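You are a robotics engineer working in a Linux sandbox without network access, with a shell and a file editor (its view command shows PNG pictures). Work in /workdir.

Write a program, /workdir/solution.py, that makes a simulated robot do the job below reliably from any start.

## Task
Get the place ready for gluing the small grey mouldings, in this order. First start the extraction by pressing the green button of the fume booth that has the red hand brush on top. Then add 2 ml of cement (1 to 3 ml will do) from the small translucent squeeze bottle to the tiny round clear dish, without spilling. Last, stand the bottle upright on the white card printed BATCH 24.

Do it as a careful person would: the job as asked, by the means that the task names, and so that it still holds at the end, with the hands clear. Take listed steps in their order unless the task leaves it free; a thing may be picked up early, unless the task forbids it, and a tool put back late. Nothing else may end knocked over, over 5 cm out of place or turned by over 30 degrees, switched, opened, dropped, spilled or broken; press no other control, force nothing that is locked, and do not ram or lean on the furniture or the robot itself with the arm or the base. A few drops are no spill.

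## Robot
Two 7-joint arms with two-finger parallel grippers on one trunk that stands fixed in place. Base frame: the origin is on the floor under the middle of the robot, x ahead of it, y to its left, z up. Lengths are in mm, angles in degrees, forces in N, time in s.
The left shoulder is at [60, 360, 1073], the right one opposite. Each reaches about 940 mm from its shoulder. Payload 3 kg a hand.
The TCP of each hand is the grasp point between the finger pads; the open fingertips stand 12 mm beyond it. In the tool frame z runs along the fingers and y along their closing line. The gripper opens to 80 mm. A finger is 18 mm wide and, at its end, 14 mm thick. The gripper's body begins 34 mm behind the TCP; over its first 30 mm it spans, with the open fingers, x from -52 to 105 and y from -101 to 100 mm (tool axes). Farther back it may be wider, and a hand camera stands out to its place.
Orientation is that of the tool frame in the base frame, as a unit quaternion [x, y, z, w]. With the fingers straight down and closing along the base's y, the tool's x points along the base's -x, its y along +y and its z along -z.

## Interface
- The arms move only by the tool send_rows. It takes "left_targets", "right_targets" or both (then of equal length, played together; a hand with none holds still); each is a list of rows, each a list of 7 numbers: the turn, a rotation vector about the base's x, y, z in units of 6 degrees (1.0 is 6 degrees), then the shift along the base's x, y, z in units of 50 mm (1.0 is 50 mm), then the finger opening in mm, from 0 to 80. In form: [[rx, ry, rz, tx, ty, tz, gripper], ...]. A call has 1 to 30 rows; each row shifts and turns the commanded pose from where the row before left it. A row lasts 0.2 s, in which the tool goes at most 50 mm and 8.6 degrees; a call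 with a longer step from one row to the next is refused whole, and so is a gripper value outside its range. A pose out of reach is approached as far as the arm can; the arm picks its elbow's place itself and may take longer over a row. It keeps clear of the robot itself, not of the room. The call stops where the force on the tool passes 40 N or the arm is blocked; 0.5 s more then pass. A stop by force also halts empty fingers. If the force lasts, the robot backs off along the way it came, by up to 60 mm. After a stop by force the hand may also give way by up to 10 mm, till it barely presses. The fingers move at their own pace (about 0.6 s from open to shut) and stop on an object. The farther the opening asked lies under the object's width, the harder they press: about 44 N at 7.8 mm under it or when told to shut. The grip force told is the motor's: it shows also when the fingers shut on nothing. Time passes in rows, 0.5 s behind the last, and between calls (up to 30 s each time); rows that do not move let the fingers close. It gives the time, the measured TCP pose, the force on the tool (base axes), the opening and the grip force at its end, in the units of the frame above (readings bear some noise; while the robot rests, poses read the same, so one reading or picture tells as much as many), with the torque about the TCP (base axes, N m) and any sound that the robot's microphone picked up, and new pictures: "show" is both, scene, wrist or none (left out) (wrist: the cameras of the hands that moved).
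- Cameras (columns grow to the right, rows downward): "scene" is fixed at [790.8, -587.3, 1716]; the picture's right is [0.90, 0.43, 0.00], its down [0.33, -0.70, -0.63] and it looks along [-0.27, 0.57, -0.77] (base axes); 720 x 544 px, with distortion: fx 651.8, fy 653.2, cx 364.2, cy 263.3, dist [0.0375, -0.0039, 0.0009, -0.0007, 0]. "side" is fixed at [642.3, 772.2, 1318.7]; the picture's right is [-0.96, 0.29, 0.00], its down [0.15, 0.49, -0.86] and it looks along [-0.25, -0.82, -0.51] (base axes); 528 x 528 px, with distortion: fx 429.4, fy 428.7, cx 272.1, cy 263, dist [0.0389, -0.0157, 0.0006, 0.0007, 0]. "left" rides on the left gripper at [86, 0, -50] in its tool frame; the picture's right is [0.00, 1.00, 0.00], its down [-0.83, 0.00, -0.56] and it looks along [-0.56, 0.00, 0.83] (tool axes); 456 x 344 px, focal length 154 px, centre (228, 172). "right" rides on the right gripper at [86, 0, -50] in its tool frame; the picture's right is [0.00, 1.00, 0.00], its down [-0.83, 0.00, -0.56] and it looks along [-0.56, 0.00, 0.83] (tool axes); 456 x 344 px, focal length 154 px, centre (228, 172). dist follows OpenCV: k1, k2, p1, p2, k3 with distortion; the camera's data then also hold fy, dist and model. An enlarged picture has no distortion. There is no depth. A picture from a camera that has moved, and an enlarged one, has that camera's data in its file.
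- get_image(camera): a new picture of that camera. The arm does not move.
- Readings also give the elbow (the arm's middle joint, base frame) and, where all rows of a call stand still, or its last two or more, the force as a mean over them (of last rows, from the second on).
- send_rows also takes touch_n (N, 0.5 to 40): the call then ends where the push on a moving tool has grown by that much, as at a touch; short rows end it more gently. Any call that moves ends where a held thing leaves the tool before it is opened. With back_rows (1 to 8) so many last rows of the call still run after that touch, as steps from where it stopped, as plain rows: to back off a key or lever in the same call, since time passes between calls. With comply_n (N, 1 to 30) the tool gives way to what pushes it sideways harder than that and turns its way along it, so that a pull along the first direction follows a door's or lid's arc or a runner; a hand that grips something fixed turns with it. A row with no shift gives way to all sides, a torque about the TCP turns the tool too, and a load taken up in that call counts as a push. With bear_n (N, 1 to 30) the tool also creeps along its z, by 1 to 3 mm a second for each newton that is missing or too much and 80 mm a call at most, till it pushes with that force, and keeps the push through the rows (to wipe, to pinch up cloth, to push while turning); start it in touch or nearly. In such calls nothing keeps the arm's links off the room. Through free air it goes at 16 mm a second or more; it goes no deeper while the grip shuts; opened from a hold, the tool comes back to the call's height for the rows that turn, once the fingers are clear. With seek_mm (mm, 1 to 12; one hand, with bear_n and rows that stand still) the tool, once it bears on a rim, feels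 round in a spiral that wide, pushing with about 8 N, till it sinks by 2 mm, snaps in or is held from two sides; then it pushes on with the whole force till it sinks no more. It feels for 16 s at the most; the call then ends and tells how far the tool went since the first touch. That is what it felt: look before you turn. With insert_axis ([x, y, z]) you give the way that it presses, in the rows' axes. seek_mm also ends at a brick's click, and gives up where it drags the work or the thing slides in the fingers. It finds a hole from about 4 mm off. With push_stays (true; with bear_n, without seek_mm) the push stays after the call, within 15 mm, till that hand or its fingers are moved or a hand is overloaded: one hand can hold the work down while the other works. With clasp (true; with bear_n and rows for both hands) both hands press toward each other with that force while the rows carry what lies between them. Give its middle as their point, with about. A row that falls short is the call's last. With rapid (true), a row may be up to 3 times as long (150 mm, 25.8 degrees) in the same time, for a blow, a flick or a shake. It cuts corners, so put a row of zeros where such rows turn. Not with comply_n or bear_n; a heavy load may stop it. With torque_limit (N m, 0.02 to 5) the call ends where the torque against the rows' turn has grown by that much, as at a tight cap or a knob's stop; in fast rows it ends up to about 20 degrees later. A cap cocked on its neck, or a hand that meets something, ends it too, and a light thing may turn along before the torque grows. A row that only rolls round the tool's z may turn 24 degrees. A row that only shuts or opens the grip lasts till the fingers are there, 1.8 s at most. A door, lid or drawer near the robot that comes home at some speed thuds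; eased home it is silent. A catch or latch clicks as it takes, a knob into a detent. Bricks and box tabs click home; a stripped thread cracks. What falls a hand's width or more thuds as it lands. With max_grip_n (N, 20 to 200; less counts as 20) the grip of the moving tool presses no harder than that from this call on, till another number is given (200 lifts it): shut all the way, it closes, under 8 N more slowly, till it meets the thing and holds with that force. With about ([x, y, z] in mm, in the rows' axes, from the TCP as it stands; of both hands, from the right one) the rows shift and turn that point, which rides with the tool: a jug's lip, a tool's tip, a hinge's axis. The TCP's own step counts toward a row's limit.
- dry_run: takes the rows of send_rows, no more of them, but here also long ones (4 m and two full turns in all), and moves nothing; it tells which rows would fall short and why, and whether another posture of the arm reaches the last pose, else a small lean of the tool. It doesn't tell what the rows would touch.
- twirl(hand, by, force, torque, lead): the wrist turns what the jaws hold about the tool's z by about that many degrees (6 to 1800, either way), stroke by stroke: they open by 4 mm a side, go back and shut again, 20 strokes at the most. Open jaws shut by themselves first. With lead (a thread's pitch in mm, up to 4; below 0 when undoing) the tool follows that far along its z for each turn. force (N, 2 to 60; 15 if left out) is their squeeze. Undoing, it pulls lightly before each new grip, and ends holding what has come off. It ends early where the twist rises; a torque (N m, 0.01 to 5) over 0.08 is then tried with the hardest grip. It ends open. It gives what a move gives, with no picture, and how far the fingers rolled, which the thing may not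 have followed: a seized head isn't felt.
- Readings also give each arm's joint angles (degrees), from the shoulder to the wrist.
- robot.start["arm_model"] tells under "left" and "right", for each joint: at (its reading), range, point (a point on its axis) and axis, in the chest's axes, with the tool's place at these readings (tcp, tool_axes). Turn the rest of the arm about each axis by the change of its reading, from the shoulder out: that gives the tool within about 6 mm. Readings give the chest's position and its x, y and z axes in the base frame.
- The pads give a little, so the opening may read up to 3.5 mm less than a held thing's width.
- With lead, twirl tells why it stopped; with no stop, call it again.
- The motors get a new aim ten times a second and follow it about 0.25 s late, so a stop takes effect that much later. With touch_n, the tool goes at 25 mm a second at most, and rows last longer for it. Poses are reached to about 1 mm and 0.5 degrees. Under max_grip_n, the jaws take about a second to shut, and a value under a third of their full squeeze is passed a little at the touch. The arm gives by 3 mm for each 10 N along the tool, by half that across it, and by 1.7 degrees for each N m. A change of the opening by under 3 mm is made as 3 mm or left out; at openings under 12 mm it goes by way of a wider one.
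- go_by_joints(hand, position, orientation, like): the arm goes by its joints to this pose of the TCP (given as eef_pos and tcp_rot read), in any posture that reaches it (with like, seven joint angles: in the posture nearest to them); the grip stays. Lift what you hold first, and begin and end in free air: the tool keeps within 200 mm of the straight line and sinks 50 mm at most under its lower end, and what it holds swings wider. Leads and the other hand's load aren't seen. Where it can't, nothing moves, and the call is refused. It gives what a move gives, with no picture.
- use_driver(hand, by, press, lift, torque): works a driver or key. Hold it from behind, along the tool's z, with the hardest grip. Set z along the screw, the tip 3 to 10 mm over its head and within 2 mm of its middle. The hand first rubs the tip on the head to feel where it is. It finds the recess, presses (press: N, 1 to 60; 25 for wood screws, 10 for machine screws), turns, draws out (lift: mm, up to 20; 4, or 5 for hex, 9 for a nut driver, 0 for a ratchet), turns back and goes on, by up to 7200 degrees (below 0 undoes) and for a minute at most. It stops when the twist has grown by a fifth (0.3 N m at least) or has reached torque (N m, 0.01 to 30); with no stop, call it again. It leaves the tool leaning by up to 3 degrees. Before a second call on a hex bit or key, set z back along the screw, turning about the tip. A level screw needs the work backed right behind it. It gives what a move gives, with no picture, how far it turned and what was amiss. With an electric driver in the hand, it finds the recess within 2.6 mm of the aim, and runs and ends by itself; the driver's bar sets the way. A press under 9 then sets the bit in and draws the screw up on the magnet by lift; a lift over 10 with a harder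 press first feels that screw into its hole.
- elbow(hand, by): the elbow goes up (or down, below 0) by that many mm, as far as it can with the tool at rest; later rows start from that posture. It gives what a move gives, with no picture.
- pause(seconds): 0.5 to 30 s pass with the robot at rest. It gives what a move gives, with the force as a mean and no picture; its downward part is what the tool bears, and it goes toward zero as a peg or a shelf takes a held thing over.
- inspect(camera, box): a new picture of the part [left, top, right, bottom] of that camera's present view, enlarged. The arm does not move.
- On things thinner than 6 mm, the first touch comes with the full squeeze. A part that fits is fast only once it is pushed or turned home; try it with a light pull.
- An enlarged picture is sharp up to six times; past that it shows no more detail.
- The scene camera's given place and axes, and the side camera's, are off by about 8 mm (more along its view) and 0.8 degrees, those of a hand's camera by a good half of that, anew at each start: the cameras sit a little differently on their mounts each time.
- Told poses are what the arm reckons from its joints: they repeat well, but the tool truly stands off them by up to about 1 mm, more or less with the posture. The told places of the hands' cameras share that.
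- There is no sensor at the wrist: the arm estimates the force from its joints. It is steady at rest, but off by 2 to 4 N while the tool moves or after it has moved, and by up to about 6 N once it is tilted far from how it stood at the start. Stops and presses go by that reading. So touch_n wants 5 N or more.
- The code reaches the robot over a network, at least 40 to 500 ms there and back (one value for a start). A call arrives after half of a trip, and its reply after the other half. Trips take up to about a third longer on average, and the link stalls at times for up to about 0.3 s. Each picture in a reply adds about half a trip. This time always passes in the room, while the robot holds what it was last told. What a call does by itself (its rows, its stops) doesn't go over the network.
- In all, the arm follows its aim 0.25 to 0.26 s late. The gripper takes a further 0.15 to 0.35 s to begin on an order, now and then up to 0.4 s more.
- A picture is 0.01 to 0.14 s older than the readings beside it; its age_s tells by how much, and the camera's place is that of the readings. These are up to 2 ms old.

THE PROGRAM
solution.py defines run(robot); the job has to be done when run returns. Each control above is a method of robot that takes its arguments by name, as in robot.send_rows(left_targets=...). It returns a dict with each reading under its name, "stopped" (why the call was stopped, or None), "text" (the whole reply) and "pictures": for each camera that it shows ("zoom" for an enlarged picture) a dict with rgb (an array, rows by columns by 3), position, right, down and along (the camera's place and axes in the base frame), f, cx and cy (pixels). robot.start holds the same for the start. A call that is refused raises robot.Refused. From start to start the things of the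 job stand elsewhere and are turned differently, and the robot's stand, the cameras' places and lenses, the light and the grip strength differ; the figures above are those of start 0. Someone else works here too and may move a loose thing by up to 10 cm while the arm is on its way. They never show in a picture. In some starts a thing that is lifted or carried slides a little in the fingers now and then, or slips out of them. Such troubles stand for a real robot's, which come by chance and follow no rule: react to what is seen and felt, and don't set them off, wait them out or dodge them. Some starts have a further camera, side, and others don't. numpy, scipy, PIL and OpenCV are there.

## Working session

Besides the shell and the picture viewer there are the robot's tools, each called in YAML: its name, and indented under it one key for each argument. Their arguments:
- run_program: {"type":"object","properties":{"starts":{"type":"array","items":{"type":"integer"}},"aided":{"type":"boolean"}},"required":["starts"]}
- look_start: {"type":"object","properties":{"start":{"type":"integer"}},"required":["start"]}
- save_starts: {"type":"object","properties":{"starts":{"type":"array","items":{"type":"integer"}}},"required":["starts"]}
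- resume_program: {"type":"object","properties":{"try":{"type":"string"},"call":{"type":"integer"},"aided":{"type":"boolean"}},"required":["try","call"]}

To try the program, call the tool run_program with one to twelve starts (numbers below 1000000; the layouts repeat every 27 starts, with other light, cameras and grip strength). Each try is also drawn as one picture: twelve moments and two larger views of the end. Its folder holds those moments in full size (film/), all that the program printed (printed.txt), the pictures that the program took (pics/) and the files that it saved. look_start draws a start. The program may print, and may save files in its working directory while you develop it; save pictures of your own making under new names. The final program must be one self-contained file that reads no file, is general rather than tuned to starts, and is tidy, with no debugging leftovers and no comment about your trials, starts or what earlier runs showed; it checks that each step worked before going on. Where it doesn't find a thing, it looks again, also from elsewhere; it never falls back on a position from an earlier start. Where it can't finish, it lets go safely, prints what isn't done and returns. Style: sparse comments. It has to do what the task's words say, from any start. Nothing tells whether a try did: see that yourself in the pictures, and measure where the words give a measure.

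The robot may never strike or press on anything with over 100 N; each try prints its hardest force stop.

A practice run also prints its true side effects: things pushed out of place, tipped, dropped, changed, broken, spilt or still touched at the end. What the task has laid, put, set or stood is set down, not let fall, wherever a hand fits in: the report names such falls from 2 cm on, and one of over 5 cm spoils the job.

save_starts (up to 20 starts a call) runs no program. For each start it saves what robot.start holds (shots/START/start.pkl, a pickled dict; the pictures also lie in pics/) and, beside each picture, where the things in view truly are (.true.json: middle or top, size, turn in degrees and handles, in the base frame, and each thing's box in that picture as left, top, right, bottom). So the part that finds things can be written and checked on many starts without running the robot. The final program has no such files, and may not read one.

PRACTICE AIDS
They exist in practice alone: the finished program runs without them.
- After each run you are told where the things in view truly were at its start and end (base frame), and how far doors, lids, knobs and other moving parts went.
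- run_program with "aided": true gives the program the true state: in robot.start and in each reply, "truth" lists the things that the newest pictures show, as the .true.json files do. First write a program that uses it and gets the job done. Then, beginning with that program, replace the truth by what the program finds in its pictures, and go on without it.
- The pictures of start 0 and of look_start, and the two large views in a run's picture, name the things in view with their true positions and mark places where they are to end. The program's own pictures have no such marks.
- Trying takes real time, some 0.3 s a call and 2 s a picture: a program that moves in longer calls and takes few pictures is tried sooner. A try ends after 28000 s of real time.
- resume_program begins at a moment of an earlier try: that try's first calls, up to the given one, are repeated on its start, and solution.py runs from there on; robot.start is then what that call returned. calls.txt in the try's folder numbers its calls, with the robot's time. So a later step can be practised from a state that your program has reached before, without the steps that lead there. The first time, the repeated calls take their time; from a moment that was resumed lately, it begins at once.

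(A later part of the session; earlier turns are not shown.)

View /workdir/view/a.png

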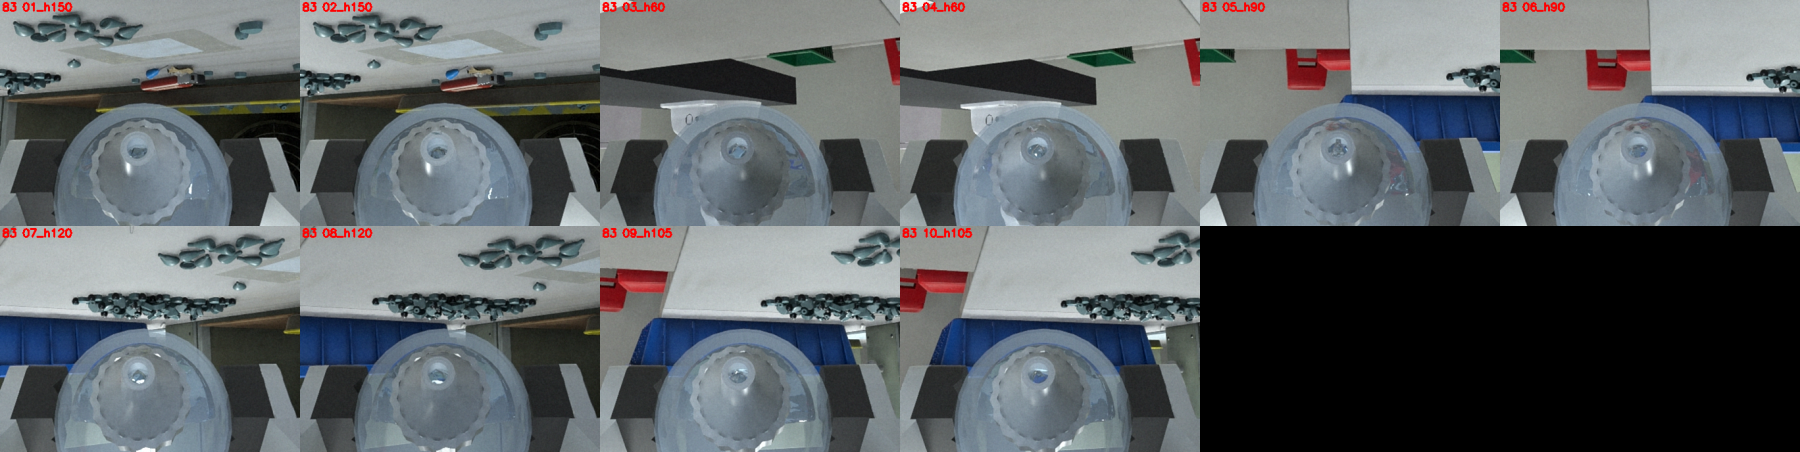

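```bash
cd /workdir && ls && ls runs | tail -40 && wc -l src/*.py && cat src/a_base.py src/b_motion.py
```

```text
build.py
dev.py
e1.py
e10.py
e11.py
e12.py
e2.py
e3.py
e4.py
e5.py
e6.py
e7.py
e8.py
e9.py
kin.py
lev1.py
lib0.py
mk.py
mont.py
mp.py
orth.py
ov.py
pics
r1.py
r2.py
r2base.py
runs
shots
solution.py
src
start0
t_bot.py
t_but.py
t_cal.py
t_card.py
t_d2.py
t_dish.py
t_dish3.py
t_feas.py
t_h3.py
t_hold.py
t_hold2.py
t_lev.py
t_lev2.py
t_lev3.py
t_lev4.py
t_lev5.py
t_lev6.py
t_lv7.py
t_lv8.py
t_pad.py
t_plane.py
t_prof.py
tab.py
tl.py
view
x1.py
x2.py
x3.py
x4.py
x5.py
015_start1
015_start14
015_start23
015_start3
016_start14
016_start7
017_start0
018_start28
018_start34
018_start35
018_start38
018_start41
018_start43
019_start29
019_start44
019_start48
020_start55
020_start61
020_start68
021_start57
021_start60
021_start62
021_start70
021_start77
021_start82
022_start57
022_start82
023_start77
023_start82
023_start83
023_start85
023_start86
023_start88
024_start83
025_start83
026_start83
027_start83
028_start110
028_start56
029_start83
   62 src/a_base.py
  221 src/b_motion.py
  152 src/c_camera.py
  178 src/d_find.py
  481 src/e_job.py
 1094 total
"""Start the booth's extraction, dose cement into the dish, stand the bottle on the card."""
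from collections import namedtuple
from functools import partial

import cv2
import numpy as np
from scipy import ndimage, signal
from scipy.spatial.transform import Rotation

# Lengths in mm, angles in degrees. A pose is (x, y, z, heading, pitch): the heading points to the
# hand camera's side, and the pitch swings the fingers from straight down toward the heading.
BENCH = 750.0
UP = np.array([0.0, 0.0, 1.0])
GOOD_MARGIN, LEAST_MARGIN = 20.0, 4.0
OPEN, SHUT = 80.0, 0.0


class Failure(Exception):
    pass


class NoWay(Failure):
    pass


class Slipped(Failure):
    pass


class Slid(Failure):
    pass


def flat(heading):
    a = np.radians(heading)
    return np.stack([np.cos(a), np.sin(a), np.zeros_like(a)], -1)


def bearing(vector):
    return np.degrees(np.arctan2(vector[1], vector[0]))


def wrap(angle, period=360.0):
    return (angle + period / 2) % period - period / 2


def on_bench(point, height=0.0):
    return np.array([point[0], point[1], BENCH + height])


def attitude(heading, pitch):
    ahead = flat(heading)
    c, s = np.cos(np.radians(pitch))[..., None], np.sin(np.radians(pitch))[..., None]
    return np.stack([c * ahead + s * UP, np.cross(ahead, UP), s * ahead - c * UP], -1)


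def pose(point, heading, pitch):
    return np.array([*point, heading, pitch], float)


def gap(a, b):
    return float(np.hypot(a[0] - b[0], a[1] - b[1]))


class Chain:
    """Kinematics of one arm, for many postures at once."""

    def __init__(self, start, side):
        model = start["arm_model"][side]
        chest, axes = np.array(start["chest position"]), np.array(start["chest axes"])
        self.zero = np.array(model["at"])
        self.limits = np.array(model["range"])
        self.points = np.array(model["point"]) @ axes + chest
        self.axes = np.array(model["axis"]) @ axes
        self.tcp = np.array(model["tcp"]) @ axes + chest
        self.tool = Rotation.from_matrix((np.array(model["tool_axes"]) @ axes).T).as_matrix()

    def forward(self, joints):
        turn, shift = np.tile(np.eye(3), (len(joints), 1, 1)), 0.0
        points, axes = [], []
        for point, axis, angle in zip(self.points, self.axes, np.radians(joints - self.zero).T):
            points.append(turn @ point + shift)
            axes.append(turn @ axis)
            turn = turn @ Rotation.from_rotvec(np.outer(angle, axis)).as_matrix()
            shift = points[-1] - turn @ point
        return turn @ self.tcp + shift, turn @ self.tool, np.stack(points, 1), np.stack(axes, 1)

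    def track(self, joints, poses):
        """Least-motion step to the poses; gives the joints, their places and the miss in mm."""
        wanted = attitude(poses[:, 3], poses[:, 4])
        for _ in range(3):
            tcp, tool, points, axes = self.forward(joints)
            twist = Rotation.from_matrix(wanted @ tool.transpose(0, 2, 1)).as_rotvec()
            miss = np.hstack([(poses[:, :3] - tcp) / 300, twist])
            jac = np.concatenate([np.cross(axes, tcp[:, None] - points) / 300, axes], 2)
            push = np.linalg.solve(jac.transpose(0, 2, 1) @ jac + 1e-4 * np.eye(6), miss[..., None])
            joints = joints + np.degrees(jac @ push)[..., 0]
        return joints, points, 300 * np.linalg.norm(miss, axis=1)


class Obstacles:
    """What stands about, as footprints with a top and a bottom height over the bench."""
    CELL, CORNER, SHAPE = 3.0, np.array([-300.0, -1200.0]), (530, 800)

    def __init__(self):
        self.layers = {}
        self.cells = np.moveaxis(np.indices(self.SHAPE), 0, -1) * self.CELL + self.CORNER

    def put(self, name, mask, top, bottom=-BENCH):
        self.layers.pop(name, None)
        if mask.any():
            self.layers[name] = (ndimage.distance_transform_edt(~mask) * self.CELL, top, bottom)

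    def disc(self, centre, radius):
        return np.linalg.norm(self.cells - centre[:2], axis=-1) <= radius

    def index(self, points):
        index = np.rint((points[..., :2] - self.CORNER) / self.CELL).astype(int)
        return tuple(np.moveaxis(np.clip(index, 0, np.array(self.SHAPE) - 1), -1, 0))

    def distance(self, points, names):
        return np.min([self.layers[name][0][self.index(points)] for name in names if name in self.layers], 0)

    def clearance(self, points, radii, skip=()):
        """Least gap to anything; heights are known better than outlines, so they count threefold."""
        i, j = self.index(points)
        height = points[..., 2] - BENCH
        free = 3 * (height - radii)
        for name, (distance, top, bottom) in self.layers.items():
            if name not in skip:
                over = np.maximum(height - top, bottom - height)
                apart = np.hypot(distance[i, j], np.maximum(over, 0))
                free = np.minimum(free, np.maximum(apart - radii, 3 * (over - radii)))
        return free.min(-1)


# Outline of the hand in tool axes, as balls (x, y, z, radius).
HAND = np.array(
    [(x, y, z, 0) for x in (-10, 10) for y in (-56, -34, 34, 56) for z in (12, -15)]
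    + [(x, y, z, 0) for x in (-32, 32) for y in range(-100, 101, 25) for z in (-36, -70, -100)]
    + [(x, y, z, 0) for x, z in ((-52, -43), (-52, -75), (101, -53), (112, -72), (78, -42))
       for y in (-24, -8, 8, 24)]
    + [(-72, y, -110, 0) for y in (-60, -30, 0, 30, 60)]
    + [(0, 0, z, 52) for z in (-140, -180, -215)], float)


class Link:
    """The robot, with its latest readings."""

    def __init__(self, robot):
        self.robot, self.state = robot, dict(robot.start)

    def call(self, control, **arguments):
        try:
            reply = getattr(self.robot, control)(**arguments)
        except self.robot.Refused as refusal:
            raise Failure(f"the robot refused a call ({refusal})") from None
        self.state.update(reply)
        return reply


class Arm:
    def __init__(self, link, side, obstacles):
        self.link, self.side, self.obstacles = link, side, obstacles
        self.chain = Chain(link.robot.start, side)
        self.shoulder = self.chain.points[0]
        self.opening, self.hold = OPEN, None
        self.camera = Camera(self)

    def read(self, name):
        return np.array(self.link.state[f"{self.side}_{name}"], float)

    @property
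    def tool(self):
        return Rotation.from_quat(self.read("tcp_rot")).as_matrix()

    @property
    def pose(self):
        x, y, z = self.tool.T
        return pose(self.read("eef_pos"), bearing([-y[1], y[0]]), np.degrees(np.arctan2(x[2], -z[2])))

    def rate(self, routes, skip, skip_from):
        """Worst margin on each route: degrees to a joint's limit, or mm to an obstacle."""
        balls = np.vstack([HAND, self.hold.balls()]) if self.hold else HAND
        joints = np.tile(self.read("joint angles"), (len(routes), 1))
        worst = np.full(len(routes), GOOD_MARGIN)
        along = np.linspace(0, 1, 5)[:, None]
        low, high = self.chain.limits.T
        at = np.tile(self.pose, (len(routes), 1))
        for leg, goal in enumerate(routes.transpose(1, 0, 2)):
            ignored = skip if leg >= skip_from else ()
            steps = int(np.max(np.abs(goal - at) / [15, 15, 15, 6, 6])) + 1
            for share in np.arange(1, steps + 1) / steps:
                live = worst > 0
                if not live.any():
                    return worst
                now = (at + share * (goal - at))[live]
                moved, points, miss = self.chain.track(joints[live], now)
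                hand = now[:, None, :3] + balls[:, :3] @ attitude(now[:, 3], now[:, 4]).transpose(0, 2, 1)
                forearm = points[:, None, 4] * (1 - along) + points[:, None, 3] * along
                worst[live] = np.min([
                    worst[live], 30 - 10 * miss, 40 - np.abs(moved - joints[live]).max(1),
                    np.minimum(moved - low, high - moved).min(1),
                    self.obstacles.clearance(hand, balls[:, 3], ignored),
                    self.obstacles.clearance(forearm, 72.0, ignored)], 0)
                joints[live] = moved
            at = goal
        return worst

    def choose(self, plans, bonus=0.0, leads=None, skip=()):
        """The best of the plans (lists of poses) as (its index, the way there, its poses)."""
        here, routes, indices = self.pose, [], []
        for index, plan in enumerate(np.array(plans, float)):
            for turns in (-720, -360, 0, 360, 720):
                turned = plan + [0, 0, 0, turns, 0]
                if abs(turned[0, 3] - here[3]) <= 270:
                    for lead in (leads or self.free_leads)(here, turned[0]):
                        routes.append([*lead, *turned])
                        indices.append(index)
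        routes, count = np.array(routes), len(lead)
        margins = self.rate(routes, skip, count + 1)
        steps = np.abs(np.diff(routes, axis=1, prepend=np.tile(here, (len(routes), 1, 1))))
        effort = (steps / [150, 150, 150, 60, 60]).sum((1, 2))
        merit = margins - 0.6 * effort + np.broadcast_to(bonus, len(plans))[indices]
        best = np.argmax(np.where(margins > LEAST_MARGIN, merit, -np.inf))
        if margins[best] <= LEAST_MARGIN:
            raise NoWay("no safe way for the arm was found")
        return indices[best], routes[best, :count + 1], routes[best, count + 1:]

    def free_leads(self, start, goal):
        """Ways through free air: straight, over the top, or by way of an easy posture."""
        def raised(p, z, pitch):
            return pose([p[0], p[1], max(p[2], z)], p[3], pitch)
        middle = (start + goal) / 2
        easy = pose(on_bench(self.shoulder, 330) + 420 * flat(bearing(middle[:3] - self.shoulder)), middle[3], 0)
        return [[start, start, goal],
                [raised(start, BENCH + 200, start[4]), raised(middle, BENCH + 200, middle[4]),
                 raised(goal, BENCH + 200, goal[4])],
                [raised(start, BENCH + 200, start[4]), raised(middle, BENCH + 280, 0),
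                 raised(goal, BENCH + 200, goal[4])],
                [raised(start, BENCH + 200, start[4]), easy, raised(goal, BENCH + 200, goal[4])]]

    def reach(self, poses, **options):
        """Go to the best one of the poses, and give its index."""
        index, way, _ = self.choose([[p] for p in poses], **options)
        self.go(way)
        return index

    def send(self, rows, **options):
        rows = [[*map(float, row), float(self.opening)] for row in rows]
        reply = self.link.call("send_rows", **{f"{self.side}_targets": rows}, **options)
        if "left the tool" in (reply["stopped"] or ""):
            raise Slipped("the bottle slipped out of the fingers")
        if reply["stopped"] and "touch_n" not in options:
            raise Failure(f"the arm was stopped ({reply['stopped']})")
        return reply

    def go(self, route, step=40.0, turn=7.0, **options):
        """Follow the poses, at so many mm and degrees a row at most."""
        at, path = self.pose, []
        route = np.array(route, float)
        route[:, 3] -= 360 * round((route[0, 3] - at[3]) / 360)
        for goal in route:
            count = int(np.ceil(max(np.linalg.norm((goal - at)[:3]) / step, np.hypot(*(goal - at)[3:]) / turn) - 0.01))
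            path += [at + (goal - at) * k / count for k in range(1, count + 1)]
            at = goal
        path = np.array(path or [at])
        for part in np.array_split(path, -(-len(path) // 30)):
            tools = np.concatenate([self.tool[None], attitude(part[:, 3], part[:, 4])])
            turns = Rotation.from_matrix(tools[1:] @ tools[:-1].transpose(0, 2, 1)).as_rotvec(degrees=True)
            shifts = np.diff(part[:, :3], axis=0, prepend=self.read("eef_pos")[None])
            reply = self.send(np.hstack([turns / 6, shifts / 50]), **options)
            if reply["stopped"]:
                break
            twist = np.degrees(Rotation.from_matrix(self.tool @ tools[-1].T).magnitude())
            if np.linalg.norm(self.read("eef_pos") - part[-1, :3]) > 7 or twist > 3:
                raise Failure("the arm fell short of its aim")
        return reply

    def fingers(self, opening, rows=4, **options):
        self.opening = opening
        self.send(np.zeros((rows, 6)), **options)
        return float(self.read("grip_force"))
```

```bash
cd /workdir && cat src/e_job.py
```

```text
GRIPS = ((66.0, 38.0), (63.0, 41.0))  # the hand's pitch, and the TCP's height on the bottle
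CARRY, FIRM = 20.0, 20.0  # the foot's height on the way; the grip's force
LOOK_TILT, POUR_TILT, POUR_HEIGHT, POUR_SHORT = 38.0, 106.0, 18.5, 10.0
ML_PER_NEWTON, ML_ON_TILTING = 0.118, 0.1
DOSE, CROWDED_DOSE = 1.9, 1.35  # mouldings in the dish leave less room
HEADINGS = np.arange(0.0, 360.0, 15.0)
STANCES = [(heading, tilt) for heading in HEADINGS for tilt in (0, 5, 10, 20)]
STANCE_BONUS = [-1.5 * tilt for _, tilt in STANCES]


class Hold:
    """How the bottle sits in the hand: the pitch at which it is upright, and its foot in tool axes."""

    def __init__(self, pitch, foot):
        self.pitch, self.foot = pitch, foot
        self.axes = attitude(0.0, pitch)
        self.tip = foot + BOTTLE_TIP * self.axes[2]

    def pose(self, point, heading, tilt=0.0, along=0.0):
        """The hand's pose that has the bottle's axis, so far above its foot, at the point."""
        pitch = self.pitch - tilt
        return pose(point - attitude(heading, pitch) @ (self.foot + along * self.axes[2]), heading, pitch)

    def balls(self):
        ring = flat(np.arange(0.0, 360.0, 45.0))
        points = np.vstack([radius * ring + height * UP for height, radius in BOTTLE_RINGS])
        return np.c_[self.foot + points @ self.axes, np.zeros(len(points))]

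    def measured(self, arm):
        """The hold as the camera shows it now; None if it shows no bottle."""
        tcp, tool = arm.read("eef_pos"), arm.tool
        view = arm.camera.look(tcp + 1.2 * self.balls()[:, :3] @ tool.T)
        found = find_held(view.reframed(tcp + tool @ self.foot, tool @ self.axes.T, hide_hand=False))
        if found is None:
            return None
        tip, shoulder = (self.foot + (point - BENCH * UP) @ self.axes for point in found)
        axis = (tip - shoulder) * [1, 0, 1]
        axis /= np.linalg.norm(axis)
        return Hold(np.degrees(np.arctan2(axis[0], -axis[2])), tip - BOTTLE_TIP * axis)

    def shift_to(self, other):
        return max(np.linalg.norm(other.foot - self.foot), np.linalg.norm(other.tip - self.tip))


class Pump:
    """Each easing of the grip lets air into the bottle, and each squeeze drives cement out by its force."""
    HIGHEST_EASED, LEAST_RISE = 14.5, 4.5  # the gripper does not answer to smaller steps

    def __init__(self, arm):
        self.arm, self.stiffness = arm, 5.5
        self.width, self.firm = float(arm.read("opening")), float(arm.read("grip_force"))

    def share(self, ml):
        """The force's rise in each of the gentlest equal strokes that give so much."""
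        least, total = max(self.firm - self.HIGHEST_EASED, self.LEAST_RISE), ml / ML_PER_NEWTON
        return max(least, total / max(1, int(total / least + 0.25)))

    def stroke(self, rise):
        """Ease the grip by about so many N and shut it again; give the force's true rise."""
        depth = (self.firm - rise) / self.stiffness
        eased = self.arm.fingers(self.width - depth, 5)
        firm = self.arm.fingers(SHUT, 8)
        if abs(self.arm.read("opening") - self.width) > 5:
            raise Slid("the bottle moved in the fingers")
        if firm - eased < 2:
            self.stiffness *= 1.25
            return 0.0
        self.stiffness, self.firm = max(eased, 4.0) / depth, firm
        return firm - eased

    def gauge(self, ml):
        """Try strokes while the bottle stands, till they have the strength wanted."""
        for _ in range(5):
            if abs(self.stroke(self.share(ml)) - self.share(ml)) < 1:
                return


def grasp_route(point, heading, pitch, height):
    grip = on_bench(point, height)
    return [pose(grip - back * flat(heading) + up * UP, heading, pitch) for back, up in ((100, 40), (36, 22), (0, 0))]


def pour_route(hold, dish, come, heading, lift):
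    """From upright before the dish, by a half tilt for a last look, to the nozzle just over it."""
    aim = dish - POUR_SHORT * flat(heading)
    route = [hold.pose(dish - 85 * flat(come) + CARRY * UP, come),
             hold.pose(dish - 45 * flat(come) + 99 * UP, come, LOOK_TILT, BOTTLE_TIP)]
    for tilt, height in ((LOOK_TILT, 97), (55, 83), (70, 64), (90, 37), (POUR_TILT, POUR_HEIGHT)):
        route.append(hold.pose(aim + (height + lift * (tilt > 60)) * UP, heading, tilt, BOTTLE_TIP))
    return route


def set_route(hold, point, heading, tilt):
    """From before the point to just over it; a bottle that leans a little rights itself."""
    foot = point + BOTTLE_RADIUS * np.sin(np.radians(tilt)) * UP
    return [hold.pose(foot - back * flat(heading) + up * UP, heading, tilt) for back, up in ((80, CARRY), (0, CARRY), (0, 5))]


def carry_leads(start, goal):
    """Ways with the bottle low over the bench: straight, swerving, or a little higher."""
    middle = (start + goal) / 2
    shifts = [np.zeros(3), 25 * UP] + [size * flat(a) for a in (0.0, 90.0, 180.0, 270.0) for size in (70, 150)]
    return [[middle + [*shift, 0, 0], goal] for shift in shifts]


class Job:
    def __init__(self, robot):
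        self.link, self.obstacles = Link(robot), Obstacles()
        self.arms = [Arm(self.link, side, self.obstacles) for side in ("right", "left")]
        cells, shoulder = self.obstacles.cells, self.arms[1].shoulder
        self.obstacles.put("robot", (cells[..., 0] < shoulder[0] + 100) & (np.abs(cells[..., 1]) < shoulder[1] + 100), 390)
        self.obstacles.put("unseen", np.ones(Obstacles.SHAPE, bool), 90)
        self.arm, self.places = self.arms[0], {}
        self.button = self.facing = self.pump = self.taken = None
        self.given, self.dose = 0.0, DOSE

    def rest(self, arm, turn=0.0, pitch=0.0):
        arm.reach([pose([400, np.copysign(470, arm.shoulder[1]), BENCH + 460], 180 + turn, pitch)])

    # The extraction

    def start_extraction(self):
        for arm in self.arms:
            self.calibrate(arm)
        self.find_booth()
        self.press_button()

    def calibrate(self, arm):
        for turn, pitch in ((0, -35), (30, -35), (-30, -25), (0, 0)):
            self.rest(arm, turn, pitch)
            if arm.camera.calibrate():
                return
        print(f"The {arm.side} hand's camera is used at its told place.")

    def booth_point(self, ahead, left, height=0.0):
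        return on_bench(self.button + ahead * flat(self.facing) + left * flat(self.facing + 90), height)

    def booth_cells(self):
        return [(self.obstacles.cells - self.button[:2]) @ flat(self.facing + a)[:2] for a in (0, 90)]

    def map_booth(self):
        ahead, left = self.booth_cells()
        plan = (ahead > BOOTH_FRONT) & (left > BOOTH_SPAN[0]) & (left < BOOTH_SPAN[1])
        mouth = (ahead < 150) & (left > BOOTH_MOUTH[0]) & (left < BOOTH_MOUTH[1])
        self.obstacles.put("booth", plan & ~mouth, BOOTH_TOP)
        self.obstacles.put("lintel", plan, BOOTH_TOP, BOOTH_LINTEL)
        self.obstacles.put("sill", plan, 24)

    def find_booth(self):
        right, left = self.arms
        for arm, turn in ((right, 0), (right, -55), (right, -25), (left, 0), (left, 55), (right, 30), (right, -85)):
            self.rest(arm, turn, -35)
            view = arm.camera.look()
            for self.button in find_buttons(view):
                self.facing = room_heading(view, bearing(self.button))
                if self.sight_button(arm, 60) and self.brush_on_top(arm):
                    return self.map_booth()
        raise Failure("no booth with a green button and a red brush on top was found")

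    def sight_button(self, arm, reach):
        view = arm.camera.look([self.button + (STOP_ABOVE + reach) * UP, self.button - reach * UP])
        for point in find_buttons(view):
            if gap(point, self.button) < 2 * reach:
                self.button = point - BUTTON_DEPTH * flat(self.facing)
                return True
        return False

    def brush_on_top(self, arm):
        step = 2.0
        top = level_grid(self.booth_point(340, np.mean(BOOTH_SPAN)), 300, step, BOOTH_TOP + 50)
        colours, _ = arm.camera.look(top[::50, ::50].reshape(-1, 3)).sample(top)
        return tints(colours)["red"].sum() * step ** 2 > 1500

    def press_button(self):
        self.arm = arm = min(self.arms, key=lambda a: gap(a.shoulder, self.button))
        inward, fingertip = flat(self.facing), np.array([6.0, 0.0, 12.0])

        def stroke(heading, pitch):
            touch = self.button - attitude(heading, pitch) @ fingertip
            return [pose(touch + shift, heading, pitch) for shift in (30 * UP - 95 * inward, -22 * inward, 4 * inward)]

        arm.fingers(SHUT)
        for force in (12, 16, 20):
            options = [(turn, pitch) for turn in (0, -10, 10, -20, 20) for pitch in (75, 69)]
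            bonus = [-abs(turn) / 5 - (75 - pitch) / 3 for turn, pitch in options]
            _, way, _ = arm.choose([stroke(self.facing + turn, pitch) for turn, pitch in options], bonus, skip=("booth", "lintel"))
            arm.go(way)
            if not self.sight_button(arm, 40):
                self.find_booth()
                continue
            self.map_booth()
            back, near, home = stroke(*way[-1, 3:])
            arm.go([near], step=25)
            reply = arm.go([home + [*(12 * inward), 0, 0]], step=2, touch_n=force)
            arm.go([near, back], step=25)
            if "click" in str(reply.get("heard")):
                arm.opening = OPEN
                return self.rest(arm)
        raise Failure("the green button did not click")

    # Finding the things on the bench

    def survey(self, stations):
        """Views down on the bench from places before the booth, given as (ahead, left)."""
        arm, views = self.arm, []
        options = [(turn, pitch) for turn in (0, -20, 20, -50, 50) for pitch in (17, 5)]
        for station in stations:
            target = self.booth_point(*station)
            try:
                arm.reach([arm.camera.stance(target, 450, self.facing + 180 + turn, pitch) for turn, pitch in options],
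                          bonus=[-abs(turn) / 5 - (17 - pitch) / 3 for turn, pitch in options])
            except NoWay:
                continue
            views.append(arm.camera.panorama())
        return views

    def map_bench(self, views):
        def level(height):
            return np.dstack([self.obstacles.cells, np.full(Obstacles.SHAPE, BENCH + height)])

        ahead, left = self.booth_cells()
        known = (ahead > -80) & (left > BOOTH_MOUTH[0]) & (left < BOOTH_MOUTH[1])
        for name, tint, top in (("tray", "yellow", 28), ("bin", "blue", 85)):
            samples = [view.sample(level(top)) for view in views]
            self.obstacles.put(name, hulls(np.any([tints(c)[tint] & seen for c, seen in samples], 0), 60), top)
        known |= np.any([seen for _, seen in samples], 0)
        self.obstacles.put("unseen", ~ndimage.binary_dilation(known, iterations=8), 90)
        self.obstacles.put("clutter", np.any([clutter(view, level(6)) for view in views], 0), 12)

    def guesses(self, name, views):
        """The likeliest places for the thing in the views, the best first."""
        kind, middle, reach = KINDS[name], self.booth_point(*BENCH_MIDDLE), 420
        grid = level_grid(middle, reach, kind.coarse)
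        scores = np.array([kind.scorer(view, middle, reach, kind.coarse) for view in views])
        scores = (scores.max(0) + scores.sum(0) / np.maximum(sum(view.sample(grid)[1] for view in views), 1)) / 2
        scores[self.obstacles.distance(grid, ("tray", "bin", "sill", "bottle")) == 0] = 0
        for _ in range(kind.guesses):
            guess = grid[np.unravel_index(np.argmax(scores), scores.shape)]
            scores[np.linalg.norm(grid - guess, axis=-1) < kind.radius + 10] = 0
            yield guess

    def search(self, name, views=None):
        """Find the thing anywhere on the bench: from high up, then close over each likely place."""
        arm, kind = self.arm, KINDS[name]
        self.forget(name)
        options = [(heading, pitch) for heading in HEADINGS[::2] for pitch in (30, 12)]
        for stations in STATIONS:
            views = views or self.survey(stations)
            for guess in self.guesses(name, views) if views else ():
                try:
                    arm.reach([arm.camera.stance(guess, 200 + kind.top, *option) for option in options])
                except NoWay:
                    continue
                if self.sight(name, guess):
                    return
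            views = None
        raise Failure(f"the {name} was not found")

    def sight(self, name, near, base=0.0):
        """Look for the thing near a point, from where the hand is, and note its place."""
        kind = KINDS[name]
        view = self.arm.camera.look(around(near, kind.radius + 18, base, base + kind.top))
        score, place = best_place(kind.scorer, view.reframed(on_bench([0, 0], base), np.eye(3)), near, kind.radius + 45, kind.fine)
        if score > kind.least:
            self.places[name] = place
            if name == "dish" and crowded(view, place):
                self.dose = CROWDED_DOSE
            self.obstacles.layers.pop("lost " + name, None)
            self.obstacles.put(name, self.obstacles.disc(place, kind.radius + 2) & (name != "card"), kind.top + 1)
        return score > kind.least

    def forget(self, name):
        """Rise clear of whatever stands on the bench, as the thing may be anywhere."""
        here = self.arm.pose
        self.obstacles.layers.pop(name, None)
        if here[2] < BENCH + 150:
            goals = [pose(on_bench(here, 150) - back * flat(self.facing), *here[3:]) for back in (0, 50, 100)]
            self.arm.reach(goals, bonus=[0, -5, -10], leads=lambda start, goal: [[(start + goal) / 2]])
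        self.obstacles.put("lost " + name, np.ones(Obstacles.SHAPE, bool), KINDS[name].top + 3)

    def still_there(self, name, tolerance):
        """Whether the thing is seen where it was; if not, its new place is found."""
        expected = self.places[name]
        if not self.sight(name, expected):
            self.search(name)
            return False
        return gap(self.places[name], expected) <= tolerance

    # Handling the bottle

    def with_bottle(self, action):
        """Take the bottle if need be and do the action; after a slide or a slip, take it anew and go on."""
        for _ in range(6):
            try:
                try:
                    if not self.arm.hold:
                        self.pick_up()
                    return action()
                except Slid:
                    self.stand_aside()
            except Slipped:
                self.let_go()
                self.search("bottle")
        raise Failure("the bottle kept slipping")

    def let_go(self):
        self.arm.hold = None
        self.arm.fingers(OPEN, 5)

    def check_hold(self, limit=7.0):
        """Note how the bottle sits in the hand, and give how far it has shifted since the last look."""
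        arm = self.arm
        hold = arm.hold.measured(arm) or arm.hold.measured(arm)
        if hold is None:
            raise Slid("the bottle is not seen in the fingers")
        shift, arm.hold = arm.hold.shift_to(hold), hold
        if self.taken.shift_to(hold) > limit or abs(arm.read("opening") - self.pump.width) > 2:
            raise Slid("the bottle moved in the fingers")
        return shift

    def pick_up(self):
        arm = self.arm
        grips = [(heading, *grip) for heading in HEADINGS for grip in GRIPS]
        bonus = [-8.0 * (grip[1:] != GRIPS[0]) for grip in grips]
        for _ in range(5):
            index, way, _ = arm.choose([grasp_route(self.places["bottle"], *grip) for grip in grips], bonus, skip=("bottle",))
            arm.go(way)
            if not self.still_there("bottle", 8):
                continue
            place = self.places["bottle"]
            route = grasp_route(place, way[-1, 3], *grips[index][1:])
            arm.go(route[1:], step=15)
            planned = Hold(route[-1][4], (place - arm.read("eef_pos")) @ arm.tool)
            seen = planned.measured(arm)
            if seen is None or planned.shift_to(seen) > 7:
                arm.go(route[1::-1], step=15)
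                continue
            arm.hold = self.taken = seen
            self.obstacles.layers.pop("bottle")
            arm.fingers(SHUT, 8, max_grip_n=FIRM)
            self.pump = Pump(arm)
            if self.wanting():
                self.pump.gauge(self.wanting() - ML_ON_TILTING)
            arm.go([arm.pose + [0, 0, CARRY, 0, 0]], step=10)
            return self.check_hold()
        raise Failure("the bottle could not be picked up")

    def stand_aside(self):
        """Stand the bottle on the nearest bare spot on the way back to where it was taken."""
        arm = self.arm
        if arm.read("opening") < 12:
            raise Slipped("the fingers are empty")
        foot, home = on_bench(arm.read("eef_pos") + arm.tool @ arm.hold.foot), self.places["bottle"]
        if gap(foot, home) < 12 and abs(arm.pose[4] - arm.hold.pitch) < 15:
            return self.lower(foot, arm.pose[3], arm.hold.pitch - arm.pose[4])
        spots = np.linspace(foot, home, 8)
        bare = self.obstacles.distance(spots, ("clutter", "dish", "tray", "bin", "sill")) > BOTTLE_RADIUS + 10
        spot = next((spot for spot in spots[bare] if gap(spot, self.places["card"]) > 100), home)
        index, way, _ = arm.choose([set_route(arm.hold, spot, *option)[1:] for option in STANCES], STANCE_BONUS, carry_leads, ["clutter"])
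        arm.go(way, step=25, turn=6)
        self.lower(spot, way[-1, 3], STANCES[index][1])

    def lower(self, point, heading, tilt):
        """Set the bottle down by touch, draw back, and see where it stands."""
        arm = self.arm
        near = set_route(arm.hold, point, heading, tilt)[-1]
        for force in (7, 12):
            arm.go([near - [0, 0, 7, 0, 0]], step=1.5, touch_n=force)
            if arm.pose[2] < near[2] - 3:
                break
        self.let_go()
        arm.go([arm.pose + [*(up * UP - back * flat(heading)), 0, 0] for back, up in ((36, 22), (100, 40))], step=15)
        if not self.sight("bottle", point, point[2] - BENCH):
            self.search("bottle")

    # The cement

    def add_cement(self):
        self.arm = min(self.arms, key=lambda a: gap(a.shoulder, self.booth_point(*BENCH_MIDDLE)))
        views = self.survey(STATIONS[0])
        if not views:
            raise Failure("the bench could not be looked over")
        self.map_bench(views)
        for name in KINDS:
            self.search(name, views)
        self.with_bottle(self.pour)

    def wanting(self):
        """The ml still to add; none once the dose is nearly reached."""
        return self.dose - self.given if self.given < 0.9 * self.dose else 0.0

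    def pour(self):
        arm = self.arm
        options = [(heading + swing, heading, lift) for heading in HEADINGS for swing in (0, -35, 35) for lift in (0, 7)]
        bonus = [-abs(come - heading) / 12 - lift for come, heading, lift in options]
        for _ in range(8):
            if not self.wanting():
                break
            try:
                index, way, rest = arm.choose([pour_route(arm.hold, self.places["dish"], *o) for o in options], bonus, carry_leads)
            except NoWay:
                self.check_hold(limit=2.5)
                raise
            arm.go(way, step=25, turn=6)
            before, earlier = self.look_at_dish(), self.given
            arm.go(rest[:2], step=15, turn=5)
            if self.check_hold() > 4 or not self.still_there("dish", 6):
                continue
            route = pour_route(arm.hold, self.places["dish"], way[-1, 3], rest[-1, 3], options[index][2])
            arm.go(route[2:], step=10, turn=4)
            self.squeeze()
            arm.go(route[-2::-1], step=10, turn=5)
            self.check_level(before, self.look_at_dish(), earlier)
            self.check_hold(limit=7.0 if self.wanting() else 12.0)
        if self.wanting():
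            raise Failure(f"only about {self.given:.1f} ml were added")

    def squeeze(self):
        arm = self.arm
        self.given += ML_ON_TILTING
        for _ in range(5):
            hold = arm.hold.measured(arm)
            if not self.wanting() or hold and arm.hold.shift_to(hold) > 6:
                return
            self.given += ML_PER_NEWTON * self.pump.stroke(self.pump.share(self.wanting()))
            self.link.call("pause", seconds=2.5)

    def look_at_dish(self):
        return self.arm.camera.look(around(self.places["dish"], DISH_RADIUS + 7, high=DISH_TOP))

    def check_level(self, before, after, earlier):
        """Where the dish shows that it has got too little, that counts instead of the strokes."""
        low, high = (cement_level(view, self.places["dish"]) for view in (before, after))
        if self.dose == DOSE and low and high and high < DISH_TOP - 1:
            gain = max(high - low, 0) * np.pi * DISH_BORE ** 2 / 1000
            if gain < 0.6 * (self.given - earlier):
                self.given = earlier + gain

    # The card

    def stand_bottle(self):
        for _ in range(3):
            self.with_bottle(self.set_on_card)
            if gap(self.places["bottle"], self.places["card"]) < 15:
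                return self.rest(self.arm)
        raise Failure("the bottle did not stay on the middle of the card")

    def set_on_card(self):
        arm = self.arm
        for _ in range(5):
            plans = [set_route(arm.hold, self.places["card"] + CARD_TOP * UP, *option) for option in STANCES]
            index, way, _ = arm.choose(plans, STANCE_BONUS, carry_leads)
            arm.go(way, step=25, turn=6)
            if self.check_hold(limit=12.0) < 4 and self.still_there("card", 8):
                stance = self.places["card"] + CARD_TOP * UP, way[-1, 3], STANCES[index][1]
                arm.go(set_route(arm.hold, *stance)[1:], step=15)
                return self.lower(*stance)
        raise Failure("the card did not stay in its place")

    def give_up(self):
        """Stand the bottle down if it is held, let go, and take the hand away."""
        for action in [self.stand_aside] * bool(self.arm.hold) + [self.let_go, partial(self.rest, self.arm)]:
            try:
                action()
            except Failure as failure:
                print(f"While clearing the hand: {failure}.")


def run(robot):
    job = Job(robot)
    steps = [("starting the extraction", job.start_extraction), ("adding the cement", job.add_cement),
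             ("standing the bottle on the card", job.stand_bottle)]
    for index, (_, step) in enumerate(steps):
        try:
            step()
        except Failure as failure:
            print(f"Not done: {', '.join(name for name, _ in steps[index:])}; {failure}.")
            return job.give_up()
    print(f"Done: the extraction is on, about {job.given:.1f} ml were added, and the bottle stands on the card.")
```

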